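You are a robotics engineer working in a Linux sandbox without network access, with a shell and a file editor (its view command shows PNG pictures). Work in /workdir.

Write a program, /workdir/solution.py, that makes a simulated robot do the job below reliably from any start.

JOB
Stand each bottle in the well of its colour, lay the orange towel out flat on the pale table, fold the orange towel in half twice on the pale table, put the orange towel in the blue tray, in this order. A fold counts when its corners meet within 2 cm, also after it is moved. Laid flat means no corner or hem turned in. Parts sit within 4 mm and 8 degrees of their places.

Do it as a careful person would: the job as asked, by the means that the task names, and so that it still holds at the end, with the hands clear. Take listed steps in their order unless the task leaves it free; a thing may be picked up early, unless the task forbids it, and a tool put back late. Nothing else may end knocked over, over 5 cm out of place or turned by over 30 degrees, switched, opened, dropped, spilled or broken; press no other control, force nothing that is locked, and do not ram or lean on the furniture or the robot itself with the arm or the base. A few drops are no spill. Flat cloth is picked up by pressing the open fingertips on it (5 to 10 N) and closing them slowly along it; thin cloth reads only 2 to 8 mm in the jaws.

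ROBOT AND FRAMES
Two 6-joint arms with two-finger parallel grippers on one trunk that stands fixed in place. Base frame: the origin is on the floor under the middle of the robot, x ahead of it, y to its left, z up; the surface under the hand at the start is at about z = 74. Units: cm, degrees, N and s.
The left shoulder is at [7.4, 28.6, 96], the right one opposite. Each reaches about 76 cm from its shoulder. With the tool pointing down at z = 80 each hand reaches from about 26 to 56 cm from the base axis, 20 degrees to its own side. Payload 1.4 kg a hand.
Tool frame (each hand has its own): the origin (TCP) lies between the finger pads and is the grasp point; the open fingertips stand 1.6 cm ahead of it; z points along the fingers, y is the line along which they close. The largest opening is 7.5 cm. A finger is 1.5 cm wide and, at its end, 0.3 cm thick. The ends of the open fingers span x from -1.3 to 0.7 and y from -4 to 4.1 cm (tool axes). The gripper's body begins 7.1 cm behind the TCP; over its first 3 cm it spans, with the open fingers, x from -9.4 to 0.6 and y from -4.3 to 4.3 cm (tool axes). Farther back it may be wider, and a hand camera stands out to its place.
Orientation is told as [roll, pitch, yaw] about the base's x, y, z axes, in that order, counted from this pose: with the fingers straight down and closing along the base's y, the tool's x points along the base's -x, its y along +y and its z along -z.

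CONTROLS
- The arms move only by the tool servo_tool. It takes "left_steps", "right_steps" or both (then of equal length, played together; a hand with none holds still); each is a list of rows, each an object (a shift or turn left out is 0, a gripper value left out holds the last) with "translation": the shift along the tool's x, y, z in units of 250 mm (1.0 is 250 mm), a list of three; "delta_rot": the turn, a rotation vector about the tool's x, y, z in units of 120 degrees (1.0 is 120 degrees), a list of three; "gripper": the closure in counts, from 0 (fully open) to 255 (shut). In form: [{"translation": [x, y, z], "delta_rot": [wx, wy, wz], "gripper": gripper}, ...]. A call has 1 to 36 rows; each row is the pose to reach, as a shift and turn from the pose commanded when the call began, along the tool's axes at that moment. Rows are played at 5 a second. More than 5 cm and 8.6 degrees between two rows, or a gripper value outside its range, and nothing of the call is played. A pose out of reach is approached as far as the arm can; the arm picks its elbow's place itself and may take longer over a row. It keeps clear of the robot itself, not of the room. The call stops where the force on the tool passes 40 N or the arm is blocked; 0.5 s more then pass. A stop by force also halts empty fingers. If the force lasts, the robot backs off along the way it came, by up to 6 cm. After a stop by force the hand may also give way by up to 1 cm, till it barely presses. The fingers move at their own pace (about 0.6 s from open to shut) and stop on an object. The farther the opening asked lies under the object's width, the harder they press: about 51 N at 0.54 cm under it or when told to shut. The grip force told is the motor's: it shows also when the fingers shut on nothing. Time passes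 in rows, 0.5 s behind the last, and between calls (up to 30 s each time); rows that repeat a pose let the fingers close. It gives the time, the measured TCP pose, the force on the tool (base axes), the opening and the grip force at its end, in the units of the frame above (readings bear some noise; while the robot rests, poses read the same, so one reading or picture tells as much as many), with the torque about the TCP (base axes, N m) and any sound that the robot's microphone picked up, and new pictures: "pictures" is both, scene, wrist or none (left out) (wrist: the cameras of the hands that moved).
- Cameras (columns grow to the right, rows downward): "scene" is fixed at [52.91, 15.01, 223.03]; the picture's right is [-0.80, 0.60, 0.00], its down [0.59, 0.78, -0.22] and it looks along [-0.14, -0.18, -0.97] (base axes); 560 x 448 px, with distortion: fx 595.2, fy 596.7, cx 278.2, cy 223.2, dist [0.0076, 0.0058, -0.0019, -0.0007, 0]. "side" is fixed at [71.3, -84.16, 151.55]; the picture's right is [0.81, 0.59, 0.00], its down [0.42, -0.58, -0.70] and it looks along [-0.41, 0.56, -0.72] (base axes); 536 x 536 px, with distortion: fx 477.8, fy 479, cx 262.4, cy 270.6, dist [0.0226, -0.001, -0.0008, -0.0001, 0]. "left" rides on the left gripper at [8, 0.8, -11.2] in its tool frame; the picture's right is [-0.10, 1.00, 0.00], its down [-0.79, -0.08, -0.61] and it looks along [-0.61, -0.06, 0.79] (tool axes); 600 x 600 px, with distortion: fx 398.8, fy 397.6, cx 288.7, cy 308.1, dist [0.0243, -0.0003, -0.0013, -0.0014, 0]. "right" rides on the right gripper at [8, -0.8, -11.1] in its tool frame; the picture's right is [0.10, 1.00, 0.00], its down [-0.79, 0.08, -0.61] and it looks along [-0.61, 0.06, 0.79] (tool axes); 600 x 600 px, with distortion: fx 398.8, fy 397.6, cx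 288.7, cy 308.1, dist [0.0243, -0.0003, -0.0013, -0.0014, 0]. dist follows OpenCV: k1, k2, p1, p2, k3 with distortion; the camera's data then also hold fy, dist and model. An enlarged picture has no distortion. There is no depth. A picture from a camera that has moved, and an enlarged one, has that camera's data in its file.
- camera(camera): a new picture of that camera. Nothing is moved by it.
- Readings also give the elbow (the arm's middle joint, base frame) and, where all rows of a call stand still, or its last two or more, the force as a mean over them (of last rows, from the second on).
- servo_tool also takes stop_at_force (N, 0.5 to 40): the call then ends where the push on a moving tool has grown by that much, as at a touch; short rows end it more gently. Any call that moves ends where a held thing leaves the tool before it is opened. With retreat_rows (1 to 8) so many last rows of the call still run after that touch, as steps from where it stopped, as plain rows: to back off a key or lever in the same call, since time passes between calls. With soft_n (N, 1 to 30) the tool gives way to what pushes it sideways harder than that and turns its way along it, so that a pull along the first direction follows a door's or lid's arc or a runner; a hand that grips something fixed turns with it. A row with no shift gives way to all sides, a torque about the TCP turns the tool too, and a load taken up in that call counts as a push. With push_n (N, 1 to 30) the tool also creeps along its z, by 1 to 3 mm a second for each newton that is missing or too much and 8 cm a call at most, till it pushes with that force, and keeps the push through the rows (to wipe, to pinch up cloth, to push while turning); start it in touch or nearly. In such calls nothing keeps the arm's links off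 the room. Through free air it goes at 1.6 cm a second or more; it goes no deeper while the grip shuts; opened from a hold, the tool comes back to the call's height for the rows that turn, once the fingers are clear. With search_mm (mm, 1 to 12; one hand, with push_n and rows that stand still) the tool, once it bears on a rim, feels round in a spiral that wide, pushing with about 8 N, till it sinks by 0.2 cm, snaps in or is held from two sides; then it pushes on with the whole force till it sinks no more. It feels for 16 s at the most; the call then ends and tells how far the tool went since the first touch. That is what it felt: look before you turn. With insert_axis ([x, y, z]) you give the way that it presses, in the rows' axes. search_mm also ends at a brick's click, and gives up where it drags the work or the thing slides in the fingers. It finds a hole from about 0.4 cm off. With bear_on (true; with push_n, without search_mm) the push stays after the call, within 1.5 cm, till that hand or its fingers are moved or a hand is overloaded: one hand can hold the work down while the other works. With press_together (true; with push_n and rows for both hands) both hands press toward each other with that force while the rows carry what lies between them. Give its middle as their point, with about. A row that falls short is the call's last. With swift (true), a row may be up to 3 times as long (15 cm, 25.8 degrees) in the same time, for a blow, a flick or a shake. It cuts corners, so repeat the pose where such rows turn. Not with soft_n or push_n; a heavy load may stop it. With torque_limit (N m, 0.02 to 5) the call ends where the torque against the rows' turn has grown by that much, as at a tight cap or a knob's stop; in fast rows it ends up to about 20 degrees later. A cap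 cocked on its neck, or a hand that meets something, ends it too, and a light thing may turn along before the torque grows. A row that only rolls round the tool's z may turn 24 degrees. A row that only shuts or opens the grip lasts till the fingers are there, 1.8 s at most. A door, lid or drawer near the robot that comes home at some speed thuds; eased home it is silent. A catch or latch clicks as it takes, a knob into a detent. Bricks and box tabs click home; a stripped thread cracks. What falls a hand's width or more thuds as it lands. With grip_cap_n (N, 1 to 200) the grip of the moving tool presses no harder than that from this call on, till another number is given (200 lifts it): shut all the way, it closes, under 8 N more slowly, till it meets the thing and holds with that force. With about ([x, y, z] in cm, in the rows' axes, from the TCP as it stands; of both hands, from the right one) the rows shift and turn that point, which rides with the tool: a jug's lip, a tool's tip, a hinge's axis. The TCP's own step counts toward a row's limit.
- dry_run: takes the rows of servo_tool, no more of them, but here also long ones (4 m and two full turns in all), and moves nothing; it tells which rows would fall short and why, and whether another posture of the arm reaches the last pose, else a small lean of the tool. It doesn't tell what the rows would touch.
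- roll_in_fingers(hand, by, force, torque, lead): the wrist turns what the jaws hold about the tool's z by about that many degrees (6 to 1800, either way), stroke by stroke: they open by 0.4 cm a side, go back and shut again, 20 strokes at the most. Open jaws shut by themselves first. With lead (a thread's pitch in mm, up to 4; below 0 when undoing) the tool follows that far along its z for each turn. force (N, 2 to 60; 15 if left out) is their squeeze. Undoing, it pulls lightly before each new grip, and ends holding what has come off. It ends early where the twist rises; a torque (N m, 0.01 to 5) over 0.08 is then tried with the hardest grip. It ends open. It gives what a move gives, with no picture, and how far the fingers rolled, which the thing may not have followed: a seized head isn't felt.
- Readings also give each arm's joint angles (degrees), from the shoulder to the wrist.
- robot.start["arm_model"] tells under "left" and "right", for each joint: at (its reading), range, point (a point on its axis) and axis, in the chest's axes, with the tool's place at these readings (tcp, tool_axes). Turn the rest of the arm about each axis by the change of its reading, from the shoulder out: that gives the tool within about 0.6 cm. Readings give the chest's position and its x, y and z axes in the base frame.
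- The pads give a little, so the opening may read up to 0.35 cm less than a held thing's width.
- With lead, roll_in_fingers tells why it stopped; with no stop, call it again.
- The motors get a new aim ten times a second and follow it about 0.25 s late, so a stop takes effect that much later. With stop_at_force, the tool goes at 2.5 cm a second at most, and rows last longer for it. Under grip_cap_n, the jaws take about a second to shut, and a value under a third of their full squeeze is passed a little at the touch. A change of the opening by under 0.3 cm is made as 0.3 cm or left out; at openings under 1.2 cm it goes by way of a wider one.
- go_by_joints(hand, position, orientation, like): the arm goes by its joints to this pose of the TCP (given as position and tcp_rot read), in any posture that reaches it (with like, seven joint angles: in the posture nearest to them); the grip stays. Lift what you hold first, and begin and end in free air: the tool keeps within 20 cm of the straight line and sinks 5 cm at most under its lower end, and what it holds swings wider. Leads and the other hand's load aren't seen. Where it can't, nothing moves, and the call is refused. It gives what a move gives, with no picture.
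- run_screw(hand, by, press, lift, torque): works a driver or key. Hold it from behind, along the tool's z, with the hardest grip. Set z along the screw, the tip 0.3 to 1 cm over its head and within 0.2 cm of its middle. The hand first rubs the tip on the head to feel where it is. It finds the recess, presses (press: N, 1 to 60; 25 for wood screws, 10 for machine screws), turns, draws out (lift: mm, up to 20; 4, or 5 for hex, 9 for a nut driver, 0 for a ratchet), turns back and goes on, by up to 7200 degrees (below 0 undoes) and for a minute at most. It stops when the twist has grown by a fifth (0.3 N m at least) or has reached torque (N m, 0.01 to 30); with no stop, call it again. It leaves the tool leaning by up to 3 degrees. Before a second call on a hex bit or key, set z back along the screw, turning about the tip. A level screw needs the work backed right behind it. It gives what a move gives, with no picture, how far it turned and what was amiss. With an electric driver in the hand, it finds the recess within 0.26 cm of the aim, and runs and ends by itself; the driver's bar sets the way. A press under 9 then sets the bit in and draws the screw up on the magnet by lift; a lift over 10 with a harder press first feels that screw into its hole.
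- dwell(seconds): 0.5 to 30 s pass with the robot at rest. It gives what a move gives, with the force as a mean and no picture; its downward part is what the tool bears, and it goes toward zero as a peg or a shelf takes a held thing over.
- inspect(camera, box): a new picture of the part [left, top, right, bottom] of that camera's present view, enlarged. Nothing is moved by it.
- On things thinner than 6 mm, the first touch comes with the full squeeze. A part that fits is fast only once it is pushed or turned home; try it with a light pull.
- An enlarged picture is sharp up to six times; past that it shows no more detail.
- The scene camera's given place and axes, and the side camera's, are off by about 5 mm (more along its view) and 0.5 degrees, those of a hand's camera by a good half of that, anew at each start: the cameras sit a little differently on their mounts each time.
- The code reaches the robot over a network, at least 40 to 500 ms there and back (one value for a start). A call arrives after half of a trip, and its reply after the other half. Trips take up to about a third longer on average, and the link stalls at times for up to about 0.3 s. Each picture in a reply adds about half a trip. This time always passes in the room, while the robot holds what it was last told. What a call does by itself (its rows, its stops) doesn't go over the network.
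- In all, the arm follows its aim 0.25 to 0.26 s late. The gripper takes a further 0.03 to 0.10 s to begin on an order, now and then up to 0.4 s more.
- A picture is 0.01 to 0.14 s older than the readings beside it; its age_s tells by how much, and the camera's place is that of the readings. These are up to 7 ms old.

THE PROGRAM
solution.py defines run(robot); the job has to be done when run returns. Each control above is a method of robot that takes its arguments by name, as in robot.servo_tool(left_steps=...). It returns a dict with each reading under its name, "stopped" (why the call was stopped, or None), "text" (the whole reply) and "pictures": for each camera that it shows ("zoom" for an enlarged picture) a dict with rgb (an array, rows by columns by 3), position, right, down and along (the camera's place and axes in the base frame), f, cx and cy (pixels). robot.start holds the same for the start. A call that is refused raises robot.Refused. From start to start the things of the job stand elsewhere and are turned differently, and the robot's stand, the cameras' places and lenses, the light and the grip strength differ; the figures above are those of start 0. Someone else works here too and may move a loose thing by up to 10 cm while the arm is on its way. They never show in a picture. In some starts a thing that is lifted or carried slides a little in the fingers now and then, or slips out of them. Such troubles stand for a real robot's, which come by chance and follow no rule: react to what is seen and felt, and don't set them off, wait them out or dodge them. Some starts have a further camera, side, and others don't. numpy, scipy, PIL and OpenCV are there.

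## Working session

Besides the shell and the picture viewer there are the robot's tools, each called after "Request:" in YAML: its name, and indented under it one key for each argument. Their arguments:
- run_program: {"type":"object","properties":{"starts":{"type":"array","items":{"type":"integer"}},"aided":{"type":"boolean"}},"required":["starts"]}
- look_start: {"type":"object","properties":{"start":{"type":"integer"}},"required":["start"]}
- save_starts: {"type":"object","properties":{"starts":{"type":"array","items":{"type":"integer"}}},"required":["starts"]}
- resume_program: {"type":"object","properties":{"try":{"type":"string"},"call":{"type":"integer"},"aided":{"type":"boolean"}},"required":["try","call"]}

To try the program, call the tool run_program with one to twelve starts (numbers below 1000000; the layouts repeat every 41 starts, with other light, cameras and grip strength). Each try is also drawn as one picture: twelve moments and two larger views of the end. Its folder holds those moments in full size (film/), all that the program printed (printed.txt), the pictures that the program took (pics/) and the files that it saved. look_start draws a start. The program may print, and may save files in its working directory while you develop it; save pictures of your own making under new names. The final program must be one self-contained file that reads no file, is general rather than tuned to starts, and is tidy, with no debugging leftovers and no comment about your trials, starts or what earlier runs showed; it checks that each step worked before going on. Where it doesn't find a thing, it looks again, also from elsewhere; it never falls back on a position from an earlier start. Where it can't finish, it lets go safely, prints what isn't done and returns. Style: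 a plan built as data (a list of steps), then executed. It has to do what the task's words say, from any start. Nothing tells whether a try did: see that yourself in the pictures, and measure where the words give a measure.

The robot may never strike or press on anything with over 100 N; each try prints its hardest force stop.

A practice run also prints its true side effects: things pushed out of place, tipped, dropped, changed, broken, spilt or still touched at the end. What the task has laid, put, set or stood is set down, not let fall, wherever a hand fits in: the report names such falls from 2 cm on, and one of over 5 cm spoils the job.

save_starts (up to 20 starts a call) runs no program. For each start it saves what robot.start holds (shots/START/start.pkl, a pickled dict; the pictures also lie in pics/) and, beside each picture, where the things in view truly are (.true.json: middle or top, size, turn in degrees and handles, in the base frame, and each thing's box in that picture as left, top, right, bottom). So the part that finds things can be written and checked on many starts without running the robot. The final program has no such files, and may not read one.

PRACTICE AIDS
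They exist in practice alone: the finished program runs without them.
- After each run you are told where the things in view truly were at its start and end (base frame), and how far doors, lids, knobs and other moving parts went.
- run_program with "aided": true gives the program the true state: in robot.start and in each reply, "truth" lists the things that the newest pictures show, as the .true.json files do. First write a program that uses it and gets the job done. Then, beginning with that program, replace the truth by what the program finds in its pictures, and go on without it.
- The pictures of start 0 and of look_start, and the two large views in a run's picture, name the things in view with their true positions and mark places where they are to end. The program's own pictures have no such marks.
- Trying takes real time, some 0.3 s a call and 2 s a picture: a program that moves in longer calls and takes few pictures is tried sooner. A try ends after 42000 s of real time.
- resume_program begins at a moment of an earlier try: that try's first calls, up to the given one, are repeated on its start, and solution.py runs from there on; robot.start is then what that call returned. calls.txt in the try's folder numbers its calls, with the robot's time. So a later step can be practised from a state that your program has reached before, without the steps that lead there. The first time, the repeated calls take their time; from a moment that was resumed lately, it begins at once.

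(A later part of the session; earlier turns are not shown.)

View /workdir/viz/a.jpg

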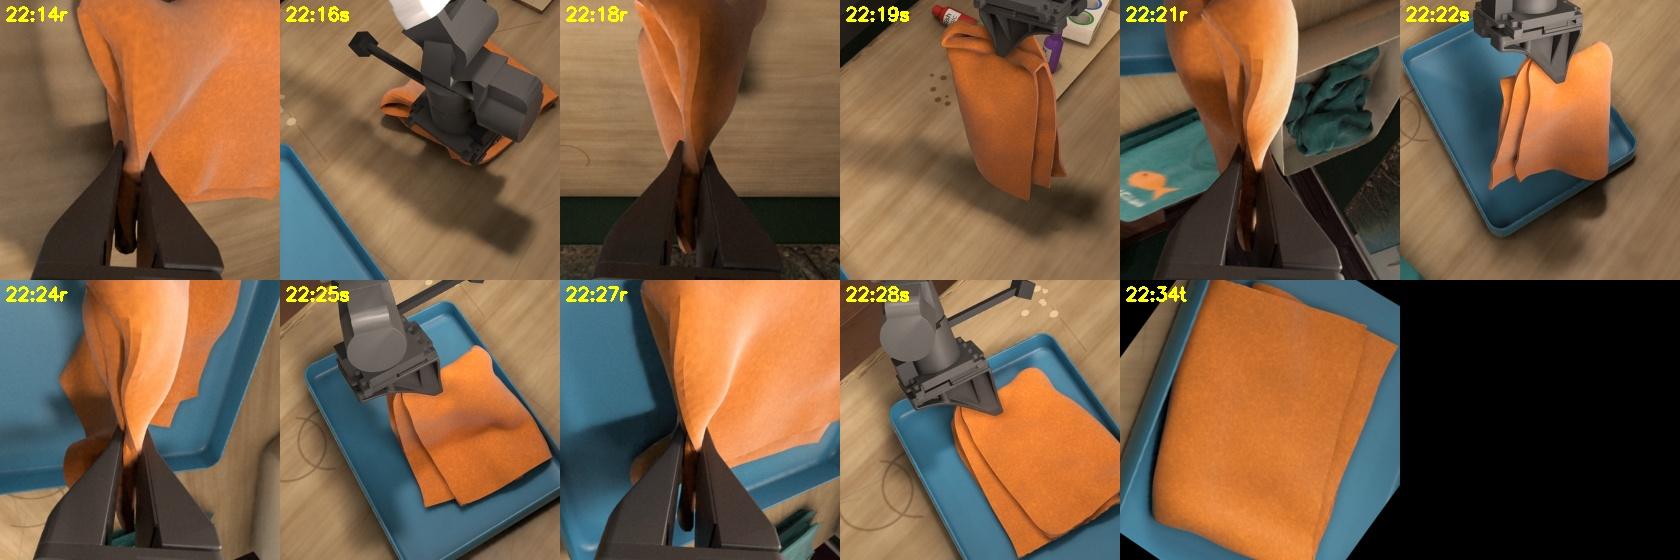

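```bash
cd /workdir; sed -i 's/edge_between(s.corners\[1\],s.corners\[2\])/shifted(edge_between(s.corners[3],s.corners[0]),[0.5,0,0])/' src/t17.py && sed -i 's/placed(edge, \[5.0, 0, 3.6 \* LAYER\]), bearing(edge.R\[:, 0\]), 7.2, 17.0)/placed(edge, [5.8, 0, 3.6 * LAYER]), bearing(edge.R[:, 0]), 7.5, 17.0)/' src/p8_towel.py && python3 dev/build.py res t17
```

```text
2075 lines
```

Request:
resume_program:
  try: "035_start22"
  call: 214
  aided: true

```text
start 22: the program ran to its end; ended at 362 s after 34 calls; force stops 0; side effects: none; picture: runs/037_start22/film.png
truly, at the start (base frame, cm): white bottle holder middle [39.7, 33.8, 76.3], turned 101.0 degrees; green treatment bottle middle [32.6, 8.0, 78.9], turned -40.0 degrees; blue treatment bottle middle [30.3, 32.9, 78.9], turned 127.0 degrees; yellow treatment bottle middle [30.7, 22.9, 78.9], turned 11.0 degrees; purple treatment bottle middle [42.0, 14.0, 78.9], turned -60.0 degrees; red treatment bottle middle [23.6, 14.7, 75.4], turned 90.0 degrees; orange towel middle [42.7, -13.0, 76.3], its own corners [[52.0, -13.4, 74.3], [46.7, -2.8, 74.3], [36.7, -0.6, 77.9], [33.2, -24.0, 74.3]], 27% lying open; pale table top [55.0, -29.2, 74.0], turned 90.0 degrees; towel tray top [44.6, -51.5, 74.4], turned -110.0 degrees; small project board middle [37.1, 20.6, 74.4], turned -90.0 degrees; blue tray middle [44.6, -51.5, 75.7], turned -110.0 degrees
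truly, at the end (base frame, cm): white bottle holder middle [39.7, 33.8, 76.3], turned 101.0 degrees; green treatment bottle middle [32.6, 8.0, 78.9], turned -40.0 degrees; blue treatment bottle middle [30.3, 32.9, 78.9], turned 127.0 degrees; yellow treatment bottle middle [30.7, 22.9, 78.9], turned 11.0 degrees; purple treatment bottle middle [42.0, 14.0, 78.9], turned -60.0 degrees; red treatment bottle middle [23.6, 14.7, 75.4], turned 90.0 degrees; orange towel middle [41.7, -53.4, 75.9], its own corners [[36.9, -43.1, 74.7], [35.8, -43.1, 77.8], [37.0, -41.6, 75.3], [36.1, -42.6, 75.1]], 26% lying open; pale table top [55.0, -29.2, 74.0], turned 90.0 degrees; towel tray top [44.6, -51.5, 74.4], turned -110.0 degrees; blue tray middle [44.6, -51.5, 75.7], turned -110.0 degrees; small project board middle [37.1, 20.6, 74.4], turned -90.0 degrees
```

```bash
cd /workdir; dev/l.sh 037_start22 'push_n|w [01]' | cut -c1-260; python3 dev/s.py 037_start22 6 280 9 999
```

```text
[8 0s] TOWEL area 349.46 at [ 46.58 -15.63] -6.14 sides [22.81 14.15 22.28 14.8 ] ragged 0.85 flaws [3.3, 1.5, 0.5, 30.4, 1.4]
[8 0s] TRUE [56.3 -4.9 74.3 54.1 -6.4 77.2 56.6 -6.2 76. 55.7 -4.9 74.9] top 77.9 open 0.27 gaps03,12,01,23 [0.6 2.51 2.66 1.58]
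[8 0s] put 0.95 -7.5 [ 0.36 -0.33 -0.87]
[12 334s] mv r tip [48.69 -9.78 74.71] err [0.71 0.46 0.53] 1.76 F [-2.3 2.4 11.5] w 1.11 {'push_n': 6} 
[13 336s] mv r tip [ 48.09 -10.08 77.15] err [-0.52 -0.27 -1.05] 0.44 F [ 3.3 2.5 -1.5] w 1.01 
[16 336s] TRUE [53.3 -6.5 75.6 53.1 -9.7 81.4 55.9 -8.8 80.6 53.4 -6.6 76.9] top 81.4 open 0.24 gaps03,12,01,23 [0.14 2.94 3.21 3.33]
[17 340s] mv r tip [ 46.44 -16.73 100.28] err [-0.21 -0.38 0.28] 1.18 F [-3. -1.5 -2.4] w 0.99 
[19 340s] TRUE [ 51. -12.8 99.3 51.6 -17.7 103.9 54.3 -16.7 103. 50.9 -13.1 100. ] top 104.9 open 0.07 gaps03,12,01,23 [0.32 2.88 4.94 4.95]
[20 346s] mv r tip [ 54.12 -55.99 99.03] err [-0.02 0.51 -1. ] 2.57 F [-3. 1.9 -2.2] w 0.97 
[22 346s] TRUE [ 54.7 -51.4 95.9 57.4 -50.8 102.7 56.8 -48. 100.4 54.6 -51.4 96.8] top 103.3 open 0.1 gaps03,12,01,23 [0.1 2.86 2.77 4.05]
[23 349s] mv r tip [ 43.61 -52.92 86.02] err [ 0.63 -0.66 0.08] 1.54 F [ 3.6 -2.3 -0.7] w 0.97 
[25 349s] TRUE [ 44. -49.1 82.3 47.9 -47.5 88.4 47. -45.1 86. 44.1 -49.1 83.4] top 91.0 open 0.17 gaps03,12,01,23 [0.1 2.56 4.22 4.94]
[26 352s] mv r tip [ 34.15 -49.16 77.36] err [-0.4 -0.17 -0.13] 0.75 F [1.8 0. 1.5] w 0.97 
[28 352s] TRUE [ 36.4 -44.8 74.7 38.3 -43.7 79.5 37.5 -41.7 76.3 35.9 -44.5 75. ] top 81.6 open 0.25 gaps03,12,01,23 [0.58 2.15 2.2 3.22]
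[34 361s] TOWEL area 336.34 at [ 40.55 -53.96] -29.89 sides [15.01 22.26 13.89 20.32] ragged 1.54 flaws [1.3, 1.1, 13.7, 7.5, 0.4]
[34 361s] TRUE [ 36.9 -43.1 74.7 35.8 -43.1 77.8 37. -41.6 75.3 36.1 -42.6 75.1] top 78.6 open 0.26 gaps03,12,01,23 [0.94 1.92 1.1 1.35]
11
```

View /workdir/viz/a.jpg

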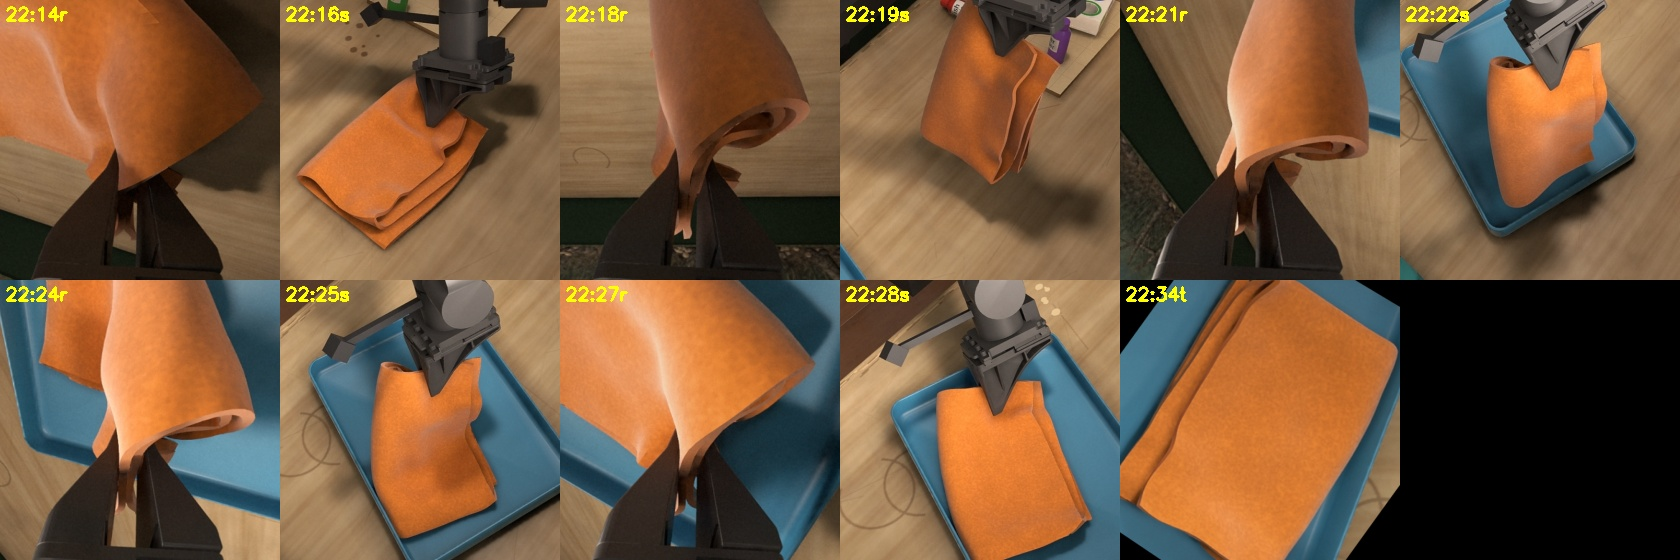

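```bash
cd /workdir; cd /tmp && python3 - <<'E'
import sys;sys.path.insert(0,'/workdir/dev')
from b1 import *
from v import views
for v in views('035_start22'):
    if v.n in (13,14,31,32,50,51,67,68):
        C=np.array(v.truth['orange towel']['own_corners']);tip=placed(v.tools[v.name],FINGERTIP)
        C=C[C[:,2]<75.6];c=C[norm((C-tip)[:,:2]).argmin()];p=at_height(c-[1.1,.5,0],74)
        o=find_towel(v,lambda P:norm(P-p)>9,0.6 if v.n<40 else 1.2)
        print(v.n,v.name,c,[(k.point-p,round(k.flaw,1)) for k in find_corners(o) if norm(k.point-p)<4])
for s in range(30):
    room=true_room(s);room.bottles={};g,l=plan_lane(room.obstacles());away=room.tray.R[:,1]*-np.sign(room.tray.R[1,1])
    sh=np.clip(2*(5-g),0,8);room.tray=shifted(room.tray,sh*away);g2,l2=plan_lane(room.obstacles())
    print(s,'gap %.1f y %.1f x %.0f f %.0f -> shift %.1f gap %.1f y %.1f f %.0f'%(g,l.p[1],l.p[0],bearing(l.R[:,0]),sh,g2,l2.p[1],bearing(l2.R[:,0])),room.tray.p[:2])
E
sed -n '/^def survey_bench/,/^def /p;/^def joined/,/^def aloft/p' /workdir/src/p5_bottles.py; sed -n '1,75p' /workdir/src/p4_see.py
```

```text
13 left [25.4  1.9 75.1] [(array([-0.28, -0.56,  0.  ]), np.float64(1.2))]
14 right [ 25.5 -27.2  75.1] [(array([-0.83,  0.33,  0.  ]), np.float64(1.4))]
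31 left [55.5  0.5 75.3] [(array([ 1.62, -1.29,  0.  ]), np.float64(1.5))]
32 right [ 55.8 -28.9  74.3] [(array([-0.43, -0.18,  0.  ]), np.float64(0.1))]
50 left [27.  -2.8 75.1] [(array([0.34, 0.49, 0.  ]), np.float64(1.4))]
51 right [27.  -2.8 75.1] [(array([ 1.78, -0.25,  0.  ]), np.float64(9.1))]
67 left [55.7 -5.  75.4] []
68 right [55.7 -5.  75.4] []
0 gap 4.1 y -11.0 x 23 f 4 -> shift 1.9 gap 4.8 y -12.0 f 4 [ 33.44 -47.64]
1 gap 5.7 y -13.0 x 23 f -4 -> shift 0.0 gap 5.7 y -13.0 f -4 [ 41.8 -51.8]
2 gap 5.0 y -12.0 x 23 f -8 -> shift 0.1 gap 5.0 y -12.0 f -8 [ 39.37 -49.19]
3 gap 4.0 y -16.5 x 23 f -4 -> shift 1.9 gap 5.0 y -16.0 f -8 [ 46.76 -56.13]
4 gap 5.8 y -12.0 x 23 f 0 -> shift 0.0 gap 5.8 y -12.0 f 0 [ 39.5 -53.4]
5 gap 1.8 y -14.0 x 23 f 4 -> shift 6.4 gap 4.9 y -15.0 f 0 [ 41.36 -48.42]
6 gap 2.9 y -4.5 x 23 f -4 -> shift 4.2 gap 4.9 y -6.5 f -4 [ 44.25 -43.88]
7 gap 5.7 y -11.0 x 23 f 0 -> shift 0.0 gap 5.7 y -11.0 f 0 [ 38.4 -48.6]
8 gap 0.0 y -5.0 x 23 f 0 -> shift 8.0 gap 3.0 y -17.5 f 4 [ 41.44 -49.45]
9 gap 5.8 y -17.5 x 23 f 0 -> shift 0.0 gap 5.8 y -17.5 f 0 [ 37.1 -58. ]
10 gap 5.8 y -9.5 x 23 f 0 -> shift 0.0 gap 5.8 y -9.5 f 0 [ 43.9 -53.8]
11 gap 5.7 y -15.0 x 23 f 0 -> shift 0.0 gap 5.7 y -15.0 f 0 [ 48.2 -51.1]
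12 gap 1.7 y -9.5 x 23 f -8 -> shift 6.7 gap 4.9 y -13.0 f -4 [ 34.92 -49.91]
13 gap 4.6 y -11.5 x 23 f -4 -> shift 0.8 gap 5.1 y -12.0 f -4 [ 38.92 -46.06]
14 gap 2.0 y -10.0 x 25 f -4 -> shift 6.1 gap 4.9 y -13.0 f -4 [ 36.07 -46.07]
15 gap 6.1 y -11.5 x 23 f 0 -> shift 0.0 gap 6.1 y -11.5 f 0 [ 34.3 -48.1]
16 gap 5.9 y -6.5 x 23 f 0 -> shift 0.0 gap 5.9 y -6.5 f 0 [ 44.2 -51.7]
17 gap 5.9 y -5.0 x 23 f 0 -> shift 0.0 gap 5.9 y -5.0 f 0 [ 36.3 -46.2]
18 gap 6.0 y -16.5 x 23 f 0 -> shift 0.0 gap 6.0 y -16.5 f 0 [ 40.9 -53.8]
19 gap 6.3 y -4.5 x 23 f 0 -> shift 0.0 gap 6.3 y -4.5 f 0 [ 43.2 -41.8]
20 gap 1.9 y -13.5 x 23 f 0 -> shift 6.1 gap 4.9 y -16.5 f 0 [ 39.7  -48.61]
21 gap 5.3 y -8.5 x 23 f 0 -> shift 0.0 gap 5.3 y -8.5 f 0 [ 35.7 -43.8]
22 gap 5.7 y -13.0 x 23 f 0 -> shift 0.0 gap 5.7 y -13.0 f 0 [ 44.6 -51.5]
23 gap 5.6 y -19.5 x 23 f -4 -> shift 0.0 gap 5.6 y -19.5 f -4 [ 37.5 -57.2]
24 gap 2.2 y -17.0 x 23 f 0 -> shift 5.5 gap 5.2 y -19.5 f 0 [ 44.4  -51.92]
25 gap 5.9 y -8.0 x 23 f 0 -> shift 0.0 gap 5.9 y -8.0 f 0 [ 40.7 -44.9]
26 gap 3.1 y -11.5 x 23 f 0 -> shift 3.7 gap 4.8 y -13.5 f 0 [ 32.28 -49.74]
27 gap 2.7 y 0.0 x 23 f -12 -> shift 4.7 gap 4.9 y -2.5 f -12 [ 35.3  -40.76]
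28 gap 5.5 y -8.0 x 23 f 0 -> shift 0.0 gap 5.5 y -8.0 f 0 [ 35.6 -43. ]
29 gap 1.3 y -10.5 x 23 f 4 -> shift 7.4 gap 5.1 y -14.5 f 4 [ 38.08 -46.09]
def joined(a, b):
    """Pose b, given in the frame of pose a, in the base frame."""
    return Pose(a.p + (a.R @ b.p[..., None])[..., 0], a.R @ b.R)


def inverted(pose):
    return Pose(-pose.p @ pose.R, pose.R.T)


def grip_at(height, R):
    return Pose(height * UP - R @ PAD, R)


def aloft(pose):
def survey_bench(rig, room):
    """Find the holder, the board and the bottles in a scene view."""
    raise_hands(rig, room.obstacles())
    if len(room.bottles) < len(COLOURS):
        extent = search_table(rig, room)
    else:
        extent = np.vstack([bottle.p + circle(11, count=8) for bottle in room.bottles.values()]
                           + [placed(room.holder.pose, rectangle(34, 16))])
    clear_view(rig, extent[extent[:, 0] > 16], room.obstacles())
    view = rig.look(extent)
    room.bottles = {}
    room.holder = find_holder(view)
    room.board = find_board(view, room.holder)
    for colour in COLOURS:
        if not room.held or colour != room.held.colour:
            with contextlib.suppress(Trouble):
                room.bottles[colour] = find_bottle(view, room, colour)


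def reach_cost(rig, hand, poses, obstacles, opening):
# ---------------------------------------------------------------- seeing rigid things

COLOURS = ("red", "purple", "yellow", "blue", "green")
# Hue, its tolerance and the least saturation, on logarithmic colour ratios.
HUES = {"red": (8, 20, 0.55), "purple": (-55, 25, 0.33), "yellow": (85, 13, 0.6),
        "blue": (-138, 26, 0.25), "green": (135, 22, 0.55), "orange": (49, 19, 0.52),
        "pale blue": (-157, 14, 0.22)}
TABLE = Grid((12, -85), (88, 64), 0.25)
BENCH = Grid((13, -12), (64, 64), 0.125)
DIRECTIONS = circle(1, count=36)[:, :2].T

BOTTLE_RADIUS, BOTTLE_HEIGHT = 1.45, 8.0
BOTTLE = np.vstack([circle(1.3), circle(1.42, 0.15), circle(1.42, 5.8), circle(0.83, 7.95)])
HOLDER_SIZE, BOARD_SIZE, TRAY_SIZE = np.array([[24.4, 5.6, 2.8], [26, 19, 0.9], [33, 24, 3.5]])
BOARD_Z = TABLE_Z + BOARD_SIZE[2]
WELLS = np.outer(np.arange(-2, 3), [4.8, 0, 0])
RING_RADIUS, WELL_DEPTH = 1.91, 2.3
TRAY = np.vstack([corner + circle(2.2, z) for corner in rectangle(*TRAY_SIZE[:2] - 4.4)
                  for z in (2.0, TRAY_SIZE[2])])

# The pose of the holder's top face, and the place on it of each colour's well.
Holder = namedtuple("Holder", "pose wells")


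def tint(view):
    return -np.diff(np.log(blurred(view.rgb, 0.7) * view.balance + 8), axis=-1) - [0.04, 0.08]


def coloured(view, colour):
    hue, tolerance, least = HUES[colour]
    tints = tint(view)
    return (abs(wrapped(bearing(tints) - hue)) < tolerance) & (norm(tints) > least)


def mask_from_above(view, mask, grid, z=TABLE_Z):
    return view.from_above(mask.astype(np.float32), grid, z) > 0.5


def broad_patches(view, colour):
    """Where a scene view shows more of a colour than a bottle has, with a margin."""
    broad = morph(mask_from_above(view, coloured(view, colour), TABLE), cv2.MORPH_ERODE, 9)
    return sample(morph(broad, cv2.MORPH_DILATE, 18), TABLE.pixel(view.table_points())) > 0.5


def wooden(view):
    tints = tint(view)
    return ((abs(bearing(tints) - 65) < 25) & (abs(norm(tints) - 0.33) < 0.2)
            & (view.rgb[..., 1] * view.balance[1] > 55))


def moved(pose, change):
    """A pose that is shifted along the base's axes and turned about its own."""
    return Pose(pose.p + change[:3], pose.R @ turn_by(change[3:]))


def fit_outline(view, mask, shape, guess, spread, hidden=None):
    """The misfit and the pose at which a convex shape has the outline of the mask.

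    spread tells how far each of the pose's six values may be from the guess.
    """
    outline = cv2.convexHull(np.argwhere(mask)[:, ::-1])[:, 0]
    seen = outline @ DIRECTIONS
    unseen = view.rgb.max(-1) == 0 if hidden is None else hidden | (view.rgb.max(-1) == 0)
    unseen[[0, -1]] = unseen[:, [0, -1]] = True
    cut_off = sample(morph(unseen, cv2.MORPH_DILATE, 3), outline[seen.argmax(0)]) > 0
    scale = norm(guess.p - view.pose.p) / view.K[0, 0]

    def misses(values):
        points = placed(moved(guess, values * spread), shape)
        over = (view.pixel(points) @ DIRECTIONS).max(0) - seen.max(0) - 0.3
        return np.where(cut_off, np.minimum(over, 0), over)

    values = least_squares(lambda v: np.r_[misses(v) / 1.5, v], np.zeros(6), loss="soft_l1",
                           max_nfev=25).x
    return scale * np.sqrt(np.mean(misses(values) ** 2)), moved(guess, values * spread)
```

```bash
cd /workdir && python3 - <<'E'
import sys;sys.path.insert(0,'dev')
from ed import *
fn('p7_cloth','let_go','''def let_go(rig, outward, obstacles, width=5.5, stroke=2.5):
    """Open the jaws with the inner fingers at rest, and leave each the way that its hem points."""
    widths, ways = np.arange(1.5, width + 0.1), {}
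    for hand, way in outward.items():
        aim = rig.arms[hand].aim
        drift = aim.R[:, 1] * np.sign(aim.R[:, 1] @ way)
        ways[hand] = [shifted(aim, at_height(drift, abs(drift[2])) * w / 2) for w in widths - 0.5]
    rig.move(ways, opening=widths, loaded=True)
    rig.move({hand: [shifted(rig.arms[hand].aim, stroke * way + rise * (UP + way / 4)) for rise in (0.3, 4)]
              for hand, way in outward.items()}, speed=7)
    raise_hands(rig, obstacles, outward)
''')
fn('p8_towel','plan_lane','''def plan_lane(obstacles):
    """The room beside the flat towel where it fits best, and the frame of its near edge there."""
    x, y, facing = combinations((23, 25, 27), np.arange(-24, 3, 0.5), range(-16, 17, 4))
    hems = at_height(combinations(np.linspace(-3, 48, 35), TOWEL_WIDTH * np.r_[-0.5, 0.5]).T, 0)
    points = at_height(np.c_[x, y], BOARD_Z)[:, None] + hems @ turn_by(-facing[:, None] * UP)
    gap = np.min([box_distance(box, at_height(points, box.pose.p[2])).min(1) for box in obstacles], 0)
    best = np.argmin(np.maximum(6 - gap, 0) ** 2 + 99 * (gap < -0.4) + ((x - 23) / 2) ** 2
                     + ((y + 5) / 8) ** 2 + (facing / 8) ** 2)
    return gap[best], frame([x[best], y[best], TABLE_Z], facing[best])


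def push_tray(rig, room, by):
    """Push the tray's outer wall: from within to move it aside, and from without to bring it back."""
    before, obstacles = room.tray.p, room.obstacles(but=["tray"])
    wall = -TRAY_SIZE[1] / 2 + 0.2 + 0.9 * np.sign(by)
    tips = placed(room.tray, [[0, wall + 2 * np.sign(by), 2], [0, wall - by, 2]])
    yaw, lean = combinations(bearing(room.tray.R[:, 1]) - np.r_[0, 180], range(-24, 25, 8))[..., None]
    ways = tip_pose(tips, attitude(yaw + [0, 0], lean))
    cost = (lean[:, 0] / 10) ** 2 + awkwardness(rig, "right", ways, obstacles, 7.0).max(1)
    cost += awkwardness(rig, "right", chosen(ways, np.s_[:, 0]), room.obstacles(), 7.0)
    dbg("push tray", by, cost.min(), yaw[cost.argmin()], lean[cost.argmin()])  #dbg
    if np.isinf(cost.min()):
        raise Trouble("the tray's wall is out of reach")
    start, end = (chosen(ways, (cost.argmin(), k)) for k in (0, 1))
    hover(rig, {"right": start}, room.obstacles(), 7.0)
    rig.go("right", start, stop_at_force=12)
    room.tray_shift += by
    rig.move({"right": [end, shifted(end, unit(start.p - end.p))]}, speed=5)
    rig.move({"right": [shifted(rig.arms["right"].aim, 4 * UP)]})
    survey_towel(rig, room)
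    dbg("tray moved", (before - room.tray.p) @ room.tray.R)  #dbg
    room.tray_shift += np.clip((before - room.tray.p) @ room.tray.R[:, 1] / by - 1, -1, 0.3) * by


def spare_room(room, by=0.0):
    """The room beside the flat towel if the tray is moved aside by so much."""
    tray = slab(shifted(room.tray, -by * room.tray.R[:, 1]), TRAY_SIZE, 0.5)
    return plan_lane(room.obstacles(but=["tray"]) + [tray])[0]


def make_room(rig, room):
    """Move the tray aside as far as the towel needs, over bare table only."""
    need = next((by for by in (3, 4.5, 6, 7.5, 9) if spare_room(room, by) > 4.3), 10)
    beyond = TRAY_SIZE[1] / 2 + np.arange(2.0, need + 2)
    rows = placed(room.tray, at_height(combinations(-beyond, range(-17, 18))[::-1].T, 0))
    clear_view(rig, rows, room.obstacles())
    view = rig.look(rows)
    taken = (sample(wooden(view), view.pixel(rows)) < 0.5) & view.shows(rows, 2) & ~behind_arms(rig, rows)
    blocked = beyond[taken.reshape(len(beyond), -1).mean(1) > 0.15] - TRAY_SIZE[1] / 2
    dbg("make room", need, taken.reshape(len(beyond), -1).mean(1))  #dbg
    by = np.min(blocked - 1.5, initial=need)
    if by < 1:
        raise Trouble("there is no bare table beside the tray")
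    push_tray(rig, room, by)
''')
fn('p8_towel','sight_corner','''def confirm_towel(rig, hand, point):
    """Make sure, by the camera of a hovering hand, that the towel's edge is still at this point."""
    outline = find_towel(rig.hand_view(hand), lambda points: points[:, 0] < 0, point[2] - TABLE_Z)
    if norm((outline.points - point)[:, :2]).min() > 2.5:
        raise Trouble("the towel is not where it was")
''')
sub('p8_towel','''    for hand in HANDS:
        miss = 0.6 * sight_corner(rig, hand, corners[hand], height)
        corners[hand], poses[hand] = corners[hand] + miss, shifted(poses[hand], miss)
''','''    for hand in HANDS:
        confirm_towel(rig, hand, corners[hand] + (height + 0.5) * UP)
''')
fn('p8_towel','slide_towel','''def plan_slide(rig, obstacles, now, goal, spot):
    """The cost and the hands' ways for sliding the towel by a spot and by the one opposite it."""
    twist = wrapped(bearing(goal.R[:, 0]) - bearing(now.R[:, 0]))
    yaw, lean, later = combinations(range(-180, 180, 15), *[range(-30, 31, 15)] * 2)[..., None]
    shares = np.linspace(0, 1, 7)
    frames = Pose(now.p + np.minimum(2 * shares[:, None], 1) * (goal.p - now.p),
                  turn("z", shares * twist) @ now.R)
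    R = attitude(yaw + shares * twist, lean + shares * (later - lean))
    ways = {hand: tip_pose(frames.p + frames.R @ at_height(side * np.array(spot), 2 * LAYER), R)
            for hand, side in HANDS.items()}
    return best_pair(ways, {
        hand: (np.hypot(lean, later)[:, 0] / 30) ** 2
        + awkwardness(rig, hand, way, obstacles, 6.0).max(1)
        + awkwardness(rig, hand, aloft(chosen(way, np.s_[:, 0])), obstacles, 6.0)
        for hand, way in ways.items()})


def turn_towel(rig, room):
    """Press open fingers on the halved towel and slide it round, so that its hems lie to the right."""
    obstacles, sheet = room.obstacles(), fit_sheet(room.towel)
    lane = plan_lane(obstacles)[1]
    facing = bearing(sheet.pose.R[:, 0]) - 90 * (sheet.sides[0] < sheet.sides[1])
    for spot, twist in itertools.product([(-7.5, 10.5), (-7.5, 7.5)], (-92, -80)):
        goal = Pose(placed(lane, [15.5, 0, 0]), lane.R @ turn("z", twist))
        cost, ways = plan_slide(rig, obstacles, frame(sheet.pose.p, facing), goal, spot)
        dbg("slide", spot, twist, cost, {h: (yaw_of(w.R)[[0, -1]], w.R[[0, -1], 2, 0]) for h, w in ways.items()})  #dbg
        if np.isfinite(cost):
            break
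    else:
        raise Trouble("the halved towel cannot be turned where it lies")
    hover(rig, {hand: chosen(way, 0) for hand, way in ways.items()}, obstacles, 6.0)
    rig.travel({hand: [chosen(way, 0)] for hand, way in ways.items()}, speed=8, loaded=True)
    rig.travel({hand: [chosen(way, k) for k in (0, 0, 0, *range(len(way.p)))]
                for hand, way in ways.items()}, speed=5, push_n=2)
    rig.move({hand: [shifted(arm.aim, 2.5 * UP)] for hand, arm in rig.arms.items()})
    survey_towel(rig, room, 2 * LAYER)
''')
fn('p8_towel','fold_towel','''def fold_towel(rig, room, layers):
    """Lay the near edge on the far one."""
    sheet, obstacles = fit_sheet(room.towel), room.obstacles()
    near, width = edge_between(*sheet.corners[:2]), sheet.sides[0]
    # Lifting the whole towel's edge high draws its far end into reach. Its upper half is laid a
    # little to the left, where the second fold will need less cloth for the inner layer.
    lift, aside = ((6, 27), 0.4) if layers == 1 else ((9, 8), 0.0)
    yaws, holds = take_edge(rig, room, sheet.corners[:2], layers,
                            Pose(placed(near, [22, 0, 0]), near.R), SPLAY)
    over, span = partial(station, yaws), taut_span(width, holds)

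    def glance(height):
        view = rig.look(placed(near, rectangle(44, width + 10) + [22, 0, 0]))
        return find_towel(view, partial(behind_arms, rig), height)

    def ending(short):
        return edge_between(*(placed(far, holds[hand] * [-1, 1, 0] + [-by, aside + side * width / 2, 0])
                              for (hand, side), by in zip(HANDS.items(), short)))

    carry(rig, [over(near, 5, 6, span, -SPLAY, 25), over(near, *lift, span, -15, 25)],
          obstacles, speed=12)
    far = find_far_edge(glance(layers * LAYER), near, sheet.sides[2] + 0.3)
    dbg("far edge", local(near, far.p), bearing(far.R[:, 0]) - bearing(near.R[:, 0]), holds)  #dbg
    dbg_side(rig)  #dbg
    end, height = ending([3, 3]), 0.8 + 2 * LAYER * layers
    carry(rig, [over(end, -9, 7.5 + lift[1] / 4, span, 5, 25), over(end, -4, 7, span, 22, 25),
                over(end, 0, height + 1.3, span, SPLAY, 25)], obstacles, speed=10)
    # The crease rolls on by half of the way that the hands go.
    behind = find_crease(glance(2 * LAYER), far, width, TOWEL_LENGTH / 2 - 0.3) if layers == 1 else None
    end = ending([0.6, 0.6] if behind is None else 3 - np.clip(2 * behind, 0, 5))
    carry(rig, [over(end, 0, height, span, SPLAY, 25)], obstacles, speed=5)
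    dbg_hold(rig)  #dbg
    let_go(rig, {hand: far.R @ heading(side * SPLAY) for hand, side in HANDS.items()}, obstacles)
    survey_towel(rig, room, 2 * layers * LAYER)


def has_size(room, width, length, tolerance):
    """Whether the towel is a neat rectangle, so wide across the table and so long ahead."""
    sheet = fit_sheet(room.towel)
    return sheet.ragged < tolerance and np.all(abs(sheet.sides - 2 * [width, length]) < tolerance)


def is_turned(room):
    return has_size(room, 22.1, 29.6, 1.1)


def is_halved(room):
    return has_size(room, 29.6, 22.1, 1.1) or is_turned(room)


def is_quartered(room):
    return has_size(room, 22.3, 14.7, 1.2)


def is_stowed(room):
    inside = np.all(abs(local(room.tray, room.towel.points))[:, :2] < TRAY_SIZE[:2] / 2)
    return inside and has_size(room, 14.7, 22.0, 2.0)
''')
fn('p8_towel','put_in_tray','''def put_in_tray(rig, room):
    """Hang the folded towel by its four hems, which keeps them together, and trail it in."""
    hand, obstacles = "right", room.obstacles(but=["tray"])
    edge = edge_between(*fit_sheet(room.towel).corners[1:3])
    pinch = Pinch(placed(edge, [5.9, 0.3, 3.6 * LAYER]), bearing(edge.R[:, 0]), FULL_OPENING, 17.0)
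    then = joined(Pose(placed(room.tray, [-11, 0, 5]), room.tray.R), inverted(edge))
    cost, poses = plan_pinches(rig, {hand: pinch}, room.obstacles(), 4, {hand: then})
    dbg("put", cost, yaw_of(poses[hand].R), poses[hand].R[:, 2])  #dbg
    if np.isinf(cost):
        raise Trouble("the folded towel is out of reach")
    hover(rig, poses, room.obstacles(), pinch.opening)
    confirm_towel(rig, hand, edge.p + 2 * UP)
    pinch_cloth(rig, {hand: pinch}, poses)
    dbg_hold(rig, True)  #dbg
    if rig.arms[hand].opening < 0.85:
        raise Trouble("the jaws do not hold all four layers")

    def over(line, ahead, height, lean):
        R = line.R @ turn("y", -lean) @ edge.R.T @ poses[hand].R
        return {hand: Pose(placed(line, [ahead, 0, height]), R)}, 15

    carry(rig, [over(edge, 7, 11, -7), over(edge, 10, 18, -17), over(edge, 13, 26, -17)],
          obstacles, speed=10)
    survey_tray(rig, room)
    carry(rig, [over(room.tray, 12, 26, -17)], obstacles, speed=10, rest=3)
    dbg_hold(rig, True)  #dbg
    carry(rig, [over(room.tray, 8, 19, -17), over(room.tray, 0.5, 12, -2),
                over(room.tray, -5, 6.5, 5), over(room.tray, -7.5, 3.5, 5)], obstacles, speed=8)
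    dbg_hold(rig, True)  #dbg
    let_go(rig, {hand: -room.tray.R[:, 0]}, obstacles, stroke=0.5)
    survey_towel(rig, room, 4 * LAYER)
''')
fn('p8_towel','survey_towel','''def survey_tray(rig, room):
    view = rig.look(TABLE.corners())
    with contextlib.suppress(Trouble):
        room.tray = find_tray(view, behind_arms(rig, view.table_points()))
    return view


def survey_towel(rig, room, height=LAYER):
    """With the arms out of the way, find the tray and the towel's outline."""
    raise_hands(rig, room.obstacles())
    clear_view(rig, WORK_AREA.points(), room.obstacles())
    hidden = partial(behind_arms, rig)
    rough = find_towel(survey_tray(rig, room), hidden).points[::8]
    room.towel = find_towel(rig.look(np.vstack([rough + way for way in circle(3, count=8)])),
                            hidden, height)
    dbg_towel(room)  #dbg
''')
sub('p4_see','''        raise Trouble("the blue tray cannot be made out")
    return pose''','''        raise Trouble("the blue tray cannot be made out")
    return frame(pose.p, (bearing(pose.R[:, 0]) + 90) % 180 - 90)''')
sub('p4_see','self.tray_home, self.misses = None, 0','self.tray_shift, self.misses = 0.0, 0')
E
cat > src/p9_job.py <<'E'
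# ---------------------------------------------------------------- the job

# act makes one attempt and looks at its outcome, done judges that outcome, recover makes ready for
# another attempt after a mishap, and needs is the step whose outcome this one builds on.
Step = namedtuple("Step", "name act done recover attempts needs")


def recover_bottles(rig, room):
    if not holds_bottle(rig, room):
        room.held = None
        rig.set_jaws(HANDS, 3.9, grip_cap_n=200)
    survey_bench(rig, room)
    if room.held:
        park_bottle(rig, room)


def recover_towel(rig, room):
    """Lay down whatever cloth the hands still hold, and look at it afresh."""
    hands = holding(rig)
    if hands:
        lane, arms = plan_lane(room.obstacles())[1], rig.arms
        tips = np.array([arms[hand].tip for hand in hands])
        for hand in set(HANDS) - set(hands):
            rig.set_jaws([hand], 5.0)
            raise_hands(rig, room.obstacles(), [hand])
        drop = tips[:, 2].max() - TABLE_Z - 3.5
        with contextlib.suppress(Trouble):
            if drop > 10 and len(hands) == 1:
                make_way(rig, opposite(hands[0]), room.obstacles())
            way = placed(lane, [10, 0, 0]) - tips.mean(0) if drop > 10 else 0
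            carry(rig, [({hand: Pose(at_height(tip + way * along, tip[2] - drop * down), arms[hand].aim.R)
                          for hand, tip in zip(hands, tips)}, 40) for along, down in ((0.7, 0.3), (1, 1))],
                  room.obstacles(but=["tray"]), speed=12)
    rig.set_jaws(HANDS, 5.0)
    survey_towel(rig, room)


def bottle_steps(room):
    return [Step(f"stand the {colour} bottle in its well", partial(seat_bottle, colour=colour),
                 partial(Room.seated, colour=colour), recover_bottles, 6, None)
            for colour in bottle_order(room)]


def towel_steps():
    steps = [Step("make room for the towel", make_room, lambda room: spare_room(room) > 3.6,
                  recover_towel, 2, None)]
    needs = None
    for name, act, done, attempts in [
            ("lay the towel out flat", flatten_towel, lies_flat, 5),
            ("fold the towel in half", partial(fold_towel, layers=1), is_halved, 2),
            ("turn the halved towel", turn_towel, is_turned, 2),
            ("fold the towel in half again", partial(fold_towel, layers=2), is_quartered, 2),
            ("put the towel in the tray", put_in_tray, is_stowed, 2)]:
        needs = Step(name, act, done, recover_towel, attempts, needs)
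        steps.append(needs)
    return steps + [Step("put the tray back", lambda rig, room: push_tray(rig, room, -room.tray_shift),
                         lambda room: abs(room.tray_shift) < 2, recover_towel, 3, None)]


def carry_out(rig, room, step, tries):
    """Attempt a step until it is done, making good the steps that it builds on if need be."""
    while not step.done(room):
        if tries[step.name] >= step.attempts or step.needs and not carry_out(rig, room, step.needs, tries):
            return False
        tries[step.name] += 1
        dbg("STEP", step.name, tries[step.name])  #dbg
        for action in (step.act, step.recover, step.recover, step.recover):
            try:
                action(rig, room)
                break
            except Trouble as trouble:
                print(f"{step.name}: {trouble}")
                dbg("TROUBLE", trouble)  #dbg
    return True

E
sed -i 's/^from collections import namedtuple/from collections import Counter, namedtuple/' src/p1_base.py
sed -n '/^def seat_bottle/,/^def /p;/^def search_table/,/^def /p' src/p5_bottles.py; cat src/tb.py
```

```text
def search_table(rig, room):
    """Find the wall and the towel; gives points that take in the bottles and their holder."""
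    clear_view(rig, Grid((17, -15), (55, 55), 4).points(), room.obstacles())
    view, points = rig.look(TABLE.corners()), TABLE.points()
    room.wall = room.wall or find_wall(view)

    def where(mask):
        return points[morph(mask_from_above(view, mask, TABLE), cv2.MORPH_OPEN, 2)][::7]

    room.cloth = where(coloured(view, "orange") & broad_patches(view, "orange"))
    white = (norm(tint(view)) < 0.12) & (view.rgb[..., 1] * view.balance[1] > 100)
    things = where(np.any([coloured(view, colour) for colour in COLOURS] + [white], axis=0)
                   & ~broad_patches(view, "pale blue"))
    things = things[np.all((things[:, :2] > [16, -35]) & (things[:, :2] < 72), axis=1)
                    & (local(room.wall, things)[:, 1] < -0.8) & ~behind_arms(rig, things)]
    if not len(things):
        raise Trouble("the bottles are not in sight")
    return (things[:, None] + circle(5, count=8)).reshape(-1, 3)


def survey_bench(rig, room):
def seat_bottle(rig, room, colour):
    """Stand a bottle in its well, by way of other places if it lies."""
    for _ in range(4):
        if colour not in room.bottles:
            raise Trouble(f"the {colour} bottle is not in sight")
        if stands(room.bottles[colour]):
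            insert_bottle(rig, room, colour)
            return
        cost, transfer = plan_righting(rig, room, colour)
        if np.isinf(cost):
            dbg("PART", colour)  #dbg
            part_bottles(rig, room, colour)
        else:
            dbg("STAND", colour, cost, transfer.hand, transfer.grip.R[:, 2], transfer.opening, transfer.place.p, stands(transfer.place))  #dbg
            fetch_bottle(rig, room, colour, transfer)
            set_bottle_down(rig, room, transfer.place)


def bottle_order(room):
def run(robot):
    _take_truth(robot.start);rig=Rig(robot);room=Room()
    calibrate(rig);save_cal(rig)
    survey_bench(rig,room)
    for step in bottle_steps(room): carry_out(rig,room,step._replace(attempts=3))
    survey_bench(rig,room);print([room.seated(c) for c in COLOURS])
```

```bash
cd /workdir && cat > src/tt.py <<'E'
PICS=True
def run(robot):
    _take_truth(robot.start);rig=Rig(robot);room=Room();tries=Counter()
    calibrate(rig);save_cal(rig)
    survey_bench(rig,room);survey_towel(rig,room)
    print([(s.name,carry_out(rig,room,s,tries)) for s in towel_steps()],tries)
E
python3 - <<'E'
s=open('/workdir/dev/w1.py').read()
s=s.replace('sol.sight_corner=lambda rig,hand,p,h:0*p','sol.confirm_towel=lambda *a:0;sol.survey_tray=lambda *a:0')
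s=s.replace('''    gap,lane=plan_lane(room.obstacles());out=[];t0=time.time()
''','''    room.tray=frame(room.tray.p,(bearing(room.tray.R[:,0])+90)%180-90);out=[];t0=time.time()
''')
s=s.replace('''    room.towel=heap._replace(''','''    by=0 if spare_room(room)>3.6 else next((by for by in (3, 4.5, 6, 7.5, 9) if spare_room(room, by) > 4.3), 10)
    if by: do('push',lambda:push_tray(rig,room,by));room.tray=shifted(room.tray,-by*room.tray.R[:,1])
    gap,lane=plan_lane(room.obstacles())
    room.towel=heap._replace(''')
a=s.index("    mid=Pose");b=s.index("    print(s,")
s=s[:a]+'''    room.towel=sheet(Pose(placed(lane,[20,-1,0]),lane.R),22.2,29.8);do('turn',lambda:turn_towel(rig,room))
    R=lane.R@turn('z',5)
    room.towel=sheet(Pose(placed(lane,[16,-0.5,0]),R),29.8,22.2);do('fold2',lambda:fold_towel(rig,room,2))
    room.towel=sheet(Pose(placed(lane,[23,0,0]),R),14.8,22.2);F.thick=1;do('put',lambda:put_in_tray(rig,room))
    if by: do('back',lambda:push_tray(rig,room,-by))
'''+s[b:].replace("print(s,","print(s,by,")
open('/workdir/dev/w1.py','w').write(s)
E
sed -n '/^class Fake/,/^def /p' dev/b1.py
```

```text
(no output)
```

```bash
cd /workdir && grep -n "class Fake" -A32 dev/*.py | cut -d- -f3- | cut -c1-220 | head -50
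```

```text
dev/fake.py:5:class Fake:
    class Refused(Exception): pass
    def __init__(s,start): s.start=load(start);s.r={k:v for k,v in s.start.items() if k!='pictures'};s.t=0;s.hold=0.3
    def servo_tool(s,**k):
        for h in HANDS:
            st=k.get(h+'_steps')
            if not st: continue
            assert len(st)<=36
            p=np.array(s.r[h+'_position'],float);R=turn('xyz',s.r[h+'_tcp_rot'])@FINGERS_DOWN;lp,lR=p,R
            for row in st:
                q,Q=p+R@np.array(row['translation'])*25,R@turn_by(np.array(row['delta_rot'])*120)
                assert norm(q-lp)<5 and norm(turn_vector(lR.T@Q))<8.6,(norm(q-lp),norm(turn_vector(lR.T@Q)))
                j=inverse(h,Pose(q,Q));sl=np.minimum(j-JOINT_RANGE[:,0],JOINT_RANGE[:,1]-j).min();cl=clearance(h,Pose(q,Q),[],4.)
                if sl<-.5 or cl<-.2: print('  !!',h,q,j,'slack %.1f clear %.1f'%(sl,cl))
                lp,lR=q,Q
                if 'gripper' in row: s.r[h+'_grip_width']=max(s.hold,7.5*(1-row['gripper']/255))
            s.r[h+'_position']=lp;s.r[h+'_tcp_rot']=Rotation.from_matrix(lR@FINGERS_DOWN).as_euler('xyz',degrees=True);n=len(st)
        s.t+=n/5+.5
        return dict(s.r,stopped=None,text='',time=s.t)
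```

```bash
cd /workdir && sed -i 's/F.thick=1/F.hold=1/' dev/w1.py && python3 dev/build.py tt && export OMP_NUM_THREADS=1 OPENBLAS_NUM_THREADS=1 && (python3 dev/w1.py $(seq 0 14) > /tmp/a.txt 2>&1 & python3 dev/w1.py $(seq 15 29) > /tmp/b.txt 2>&1; wait); cat /tmp/a.txt /tmp/b.txt | awk '/!!/{n++; if(n<=1)print; next}{n=0;print}' | cut -c1-200
```

```text
2190 lines
  !! right [ 22.65 -50.3   80.3 ] [-64.77  20.58 127.35  30.85  22.03  -2.4 ] slack 47.6 clear -0.5
0 0 gap 4.1 [ 23. -11.] 4.0 [] 175s sim 6s cpu
1 0 gap 5.7 [ 23. -13.] -4.0 [] 172s sim 6s cpu
2 0 gap 5.0 [ 23. -12.] -8.0 [] 166s sim 6s cpu
3 0 gap 4.0 [ 23.  -16.5] -4.0 [] 170s sim 6s cpu
4 0 gap 5.8 [ 23. -12.] 0.0 [] 175s sim 6s cpu
5 6 gap 4.6 [ 23. -15.] 0.0 [('push', "the tray's wall is out of reach")] 180s sim 5s cpu
6 4.5 gap 4.9 [23.  -6.5] -4.0 [('push', "the tray's wall is out of reach")] 179s sim 5s cpu
7 0 gap 5.7 [ 23. -11.] 0.0 [] 169s sim 4s cpu
8 10 gap 3.9 [ 23.  -18.5] 4.0 [('push', "the tray's wall is out of reach")] 175s sim 5s cpu
9 0 gap 5.8 [ 23.  -17.5] 0.0 [] 161s sim 5s cpu
10 0 gap 5.8 [23.  -9.5] 0.0 [] 169s sim 6s cpu
11 0 gap 5.7 [ 23. -15.] 0.0 [] 168s sim 6s cpu
  !! right [ 25.72 -45.61  80.06] [-50.92  -0.56 155.96   1.92   5.58 -61.44] slack 19.0 clear -0.5
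12 6 gap 4.6 [ 23.  -12.5] -4.0 [('push', "the tray's wall is out of reach")] 176s sim 6s cpu
13 0 gap 4.6 [ 23.  -11.5] -4.0 [] 176s sim 5s cpu
14 6 gap 4.7 [ 23. -13.] 0.0 [('push', "the tray's wall is out of reach")] 175s sim 5s cpu
  !! right [ 23.44 -48.61  80.32] [-63.96  12.33 139.48  18.45  20.05 -25.69] slack 35.5 clear -0.4
15 0 gap 6.1 [ 23.  -11.5] 0.0 [] 168s sim 6s cpu
16 0 gap 5.9 [23.  -6.5] 0.0 [] 171s sim 5s cpu
17 0 gap 5.9 [23. -5.] 0.0 [] 176s sim 5s cpu
18 0 gap 6.0 [ 23.  -16.5] 0.0 [] 187s sim 6s cpu
19 0 gap 6.3 [23.  -4.5] 0.0 [] 173s sim 6s cpu
20 6 gap 4.9 [ 23.  -16.5] 0.0 [('push', "the tray's wall is out of reach"), ('back', "the arms are in each other's way")] 177s sim 7s cpu
21 0 gap 5.3 [23.  -8.5] 0.0 [] 176s sim 6s cpu
22 0 gap 5.7 [ 23. -13.] 0.0 [] 164s sim 4s cpu
23 0 gap 5.6 [ 23.  -19.5] -4.0 [] 163s sim 5s cpu
24 4.5 gap 4.7 [ 23. -19.] 0.0 [('push', "the tray's wall is out of reach")] 179s sim 6s cpu
25 0 gap 5.9 [23. -8.] 0.0 [] 173s sim 6s cpu
26 3 gap 4.6 [ 23. -13.] 0.0 [('push', "the tray's wall is out of reach")] 186s sim 7s cpu
  !! right [ 20.22 -17.93  77.97] [ 26.69   2.08 155.6   22.07   0.   -92.69] slack 19.4 clear -0.5
27 4.5 gap 4.8 [23.  -2.5] -12.0 [('push', "the tray's wall is out of reach")] 187s sim 5s cpu
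28 0 gap 5.5 [23. -8.] 0.0 [] 175s sim 5s cpu
29 7.5 gap 5.2 [ 23.  -14.5] 4.0 [('push', "the tray's wall is out of reach")] 178s sim 7s cpu
```

```bash
cd /workdir && python3 - <<'E'
import sys;sys.path.insert(0,'dev')
from ed import *
sub('p8_towel','chosen(ways, np.s_[:, 0]), room.obstacles(), 7.0)','aloft(chosen(ways, np.s_[:, 0])), obstacles, 7.0)')
sub('p7_cloth','''    rig.move({hand: [shifted(rig.arms[hand].aim, stroke * way + rise * (UP + way / 4)) for rise in (0.3, 4)]
              for hand, way in outward.items()}, speed=7)
''','''    for hand, way in outward.items():
        ways[hand] = max(([shifted(rig.arms[hand].aim, share * (stroke + rise / 4) * way + rise * UP)
                           for rise in (0.3, 2, 4)] for share in (1, 0.5, 0)),
                         key=lambda leg: min(clearance(hand, stacked(leg), obstacles, width).min(), 0.3))
    rig.move(ways, speed=7)
''')
E
python3 dev/build.py tt && export OMP_NUM_THREADS=1 OPENBLAS_NUM_THREADS=1 && (python3 dev/w1.py 0 5 6 8 12 14 > /tmp/a.txt 2>&1 & python3 dev/w1.py 15 20 24 26 27 29 > /tmp/b.txt 2>&1; wait); cat /tmp/a.txt /tmp/b.txt | awk '/!!/{n++; if(n<=1)print; next}{n=0;print}' | cut -c1-200
```

```text
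2193 lines
0 0 gap 4.1 [ 23. -11.] 4.0 [] 176s sim 5s cpu
5 6 gap 4.6 [ 23. -15.] 0.0 [] 192s sim 5s cpu
6 4.5 gap 4.9 [23.  -6.5] -4.0 [] 194s sim 6s cpu
8 10 gap 3.9 [ 23.  -18.5] 4.0 [] 186s sim 6s cpu
  !! right [ 25.72 -45.61  80.06] [-50.92  -0.56 155.96   1.92   5.58 -61.44] slack 19.0 clear -0.5
12 6 gap 4.6 [ 23.  -12.5] -4.0 [] 188s sim 5s cpu
14 6 gap 4.7 [ 23. -13.] 0.0 [] 186s sim 7s cpu
15 0 gap 6.1 [ 23.  -11.5] 0.0 [] 169s sim 6s cpu
20 6 gap 4.9 [ 23.  -16.5] 0.0 [] 197s sim 7s cpu
24 4.5 gap 4.7 [ 23. -19.] 0.0 [] 192s sim 7s cpu
26 3 gap 4.6 [ 23. -13.] 0.0 [] 197s sim 7s cpu
  !! right [ 26.25 -36.31  80.09] [-24.74 -15.54 167.49   5.36  -5.65 -88.43] slack 7.5 clear -0.2
27 4.5 gap 4.8 [23.  -2.5] -12.0 [] 203s sim 7s cpu
29 7.5 gap 5.2 [ 23.  -14.5] 4.0 [] 191s sim 7s cpu
```

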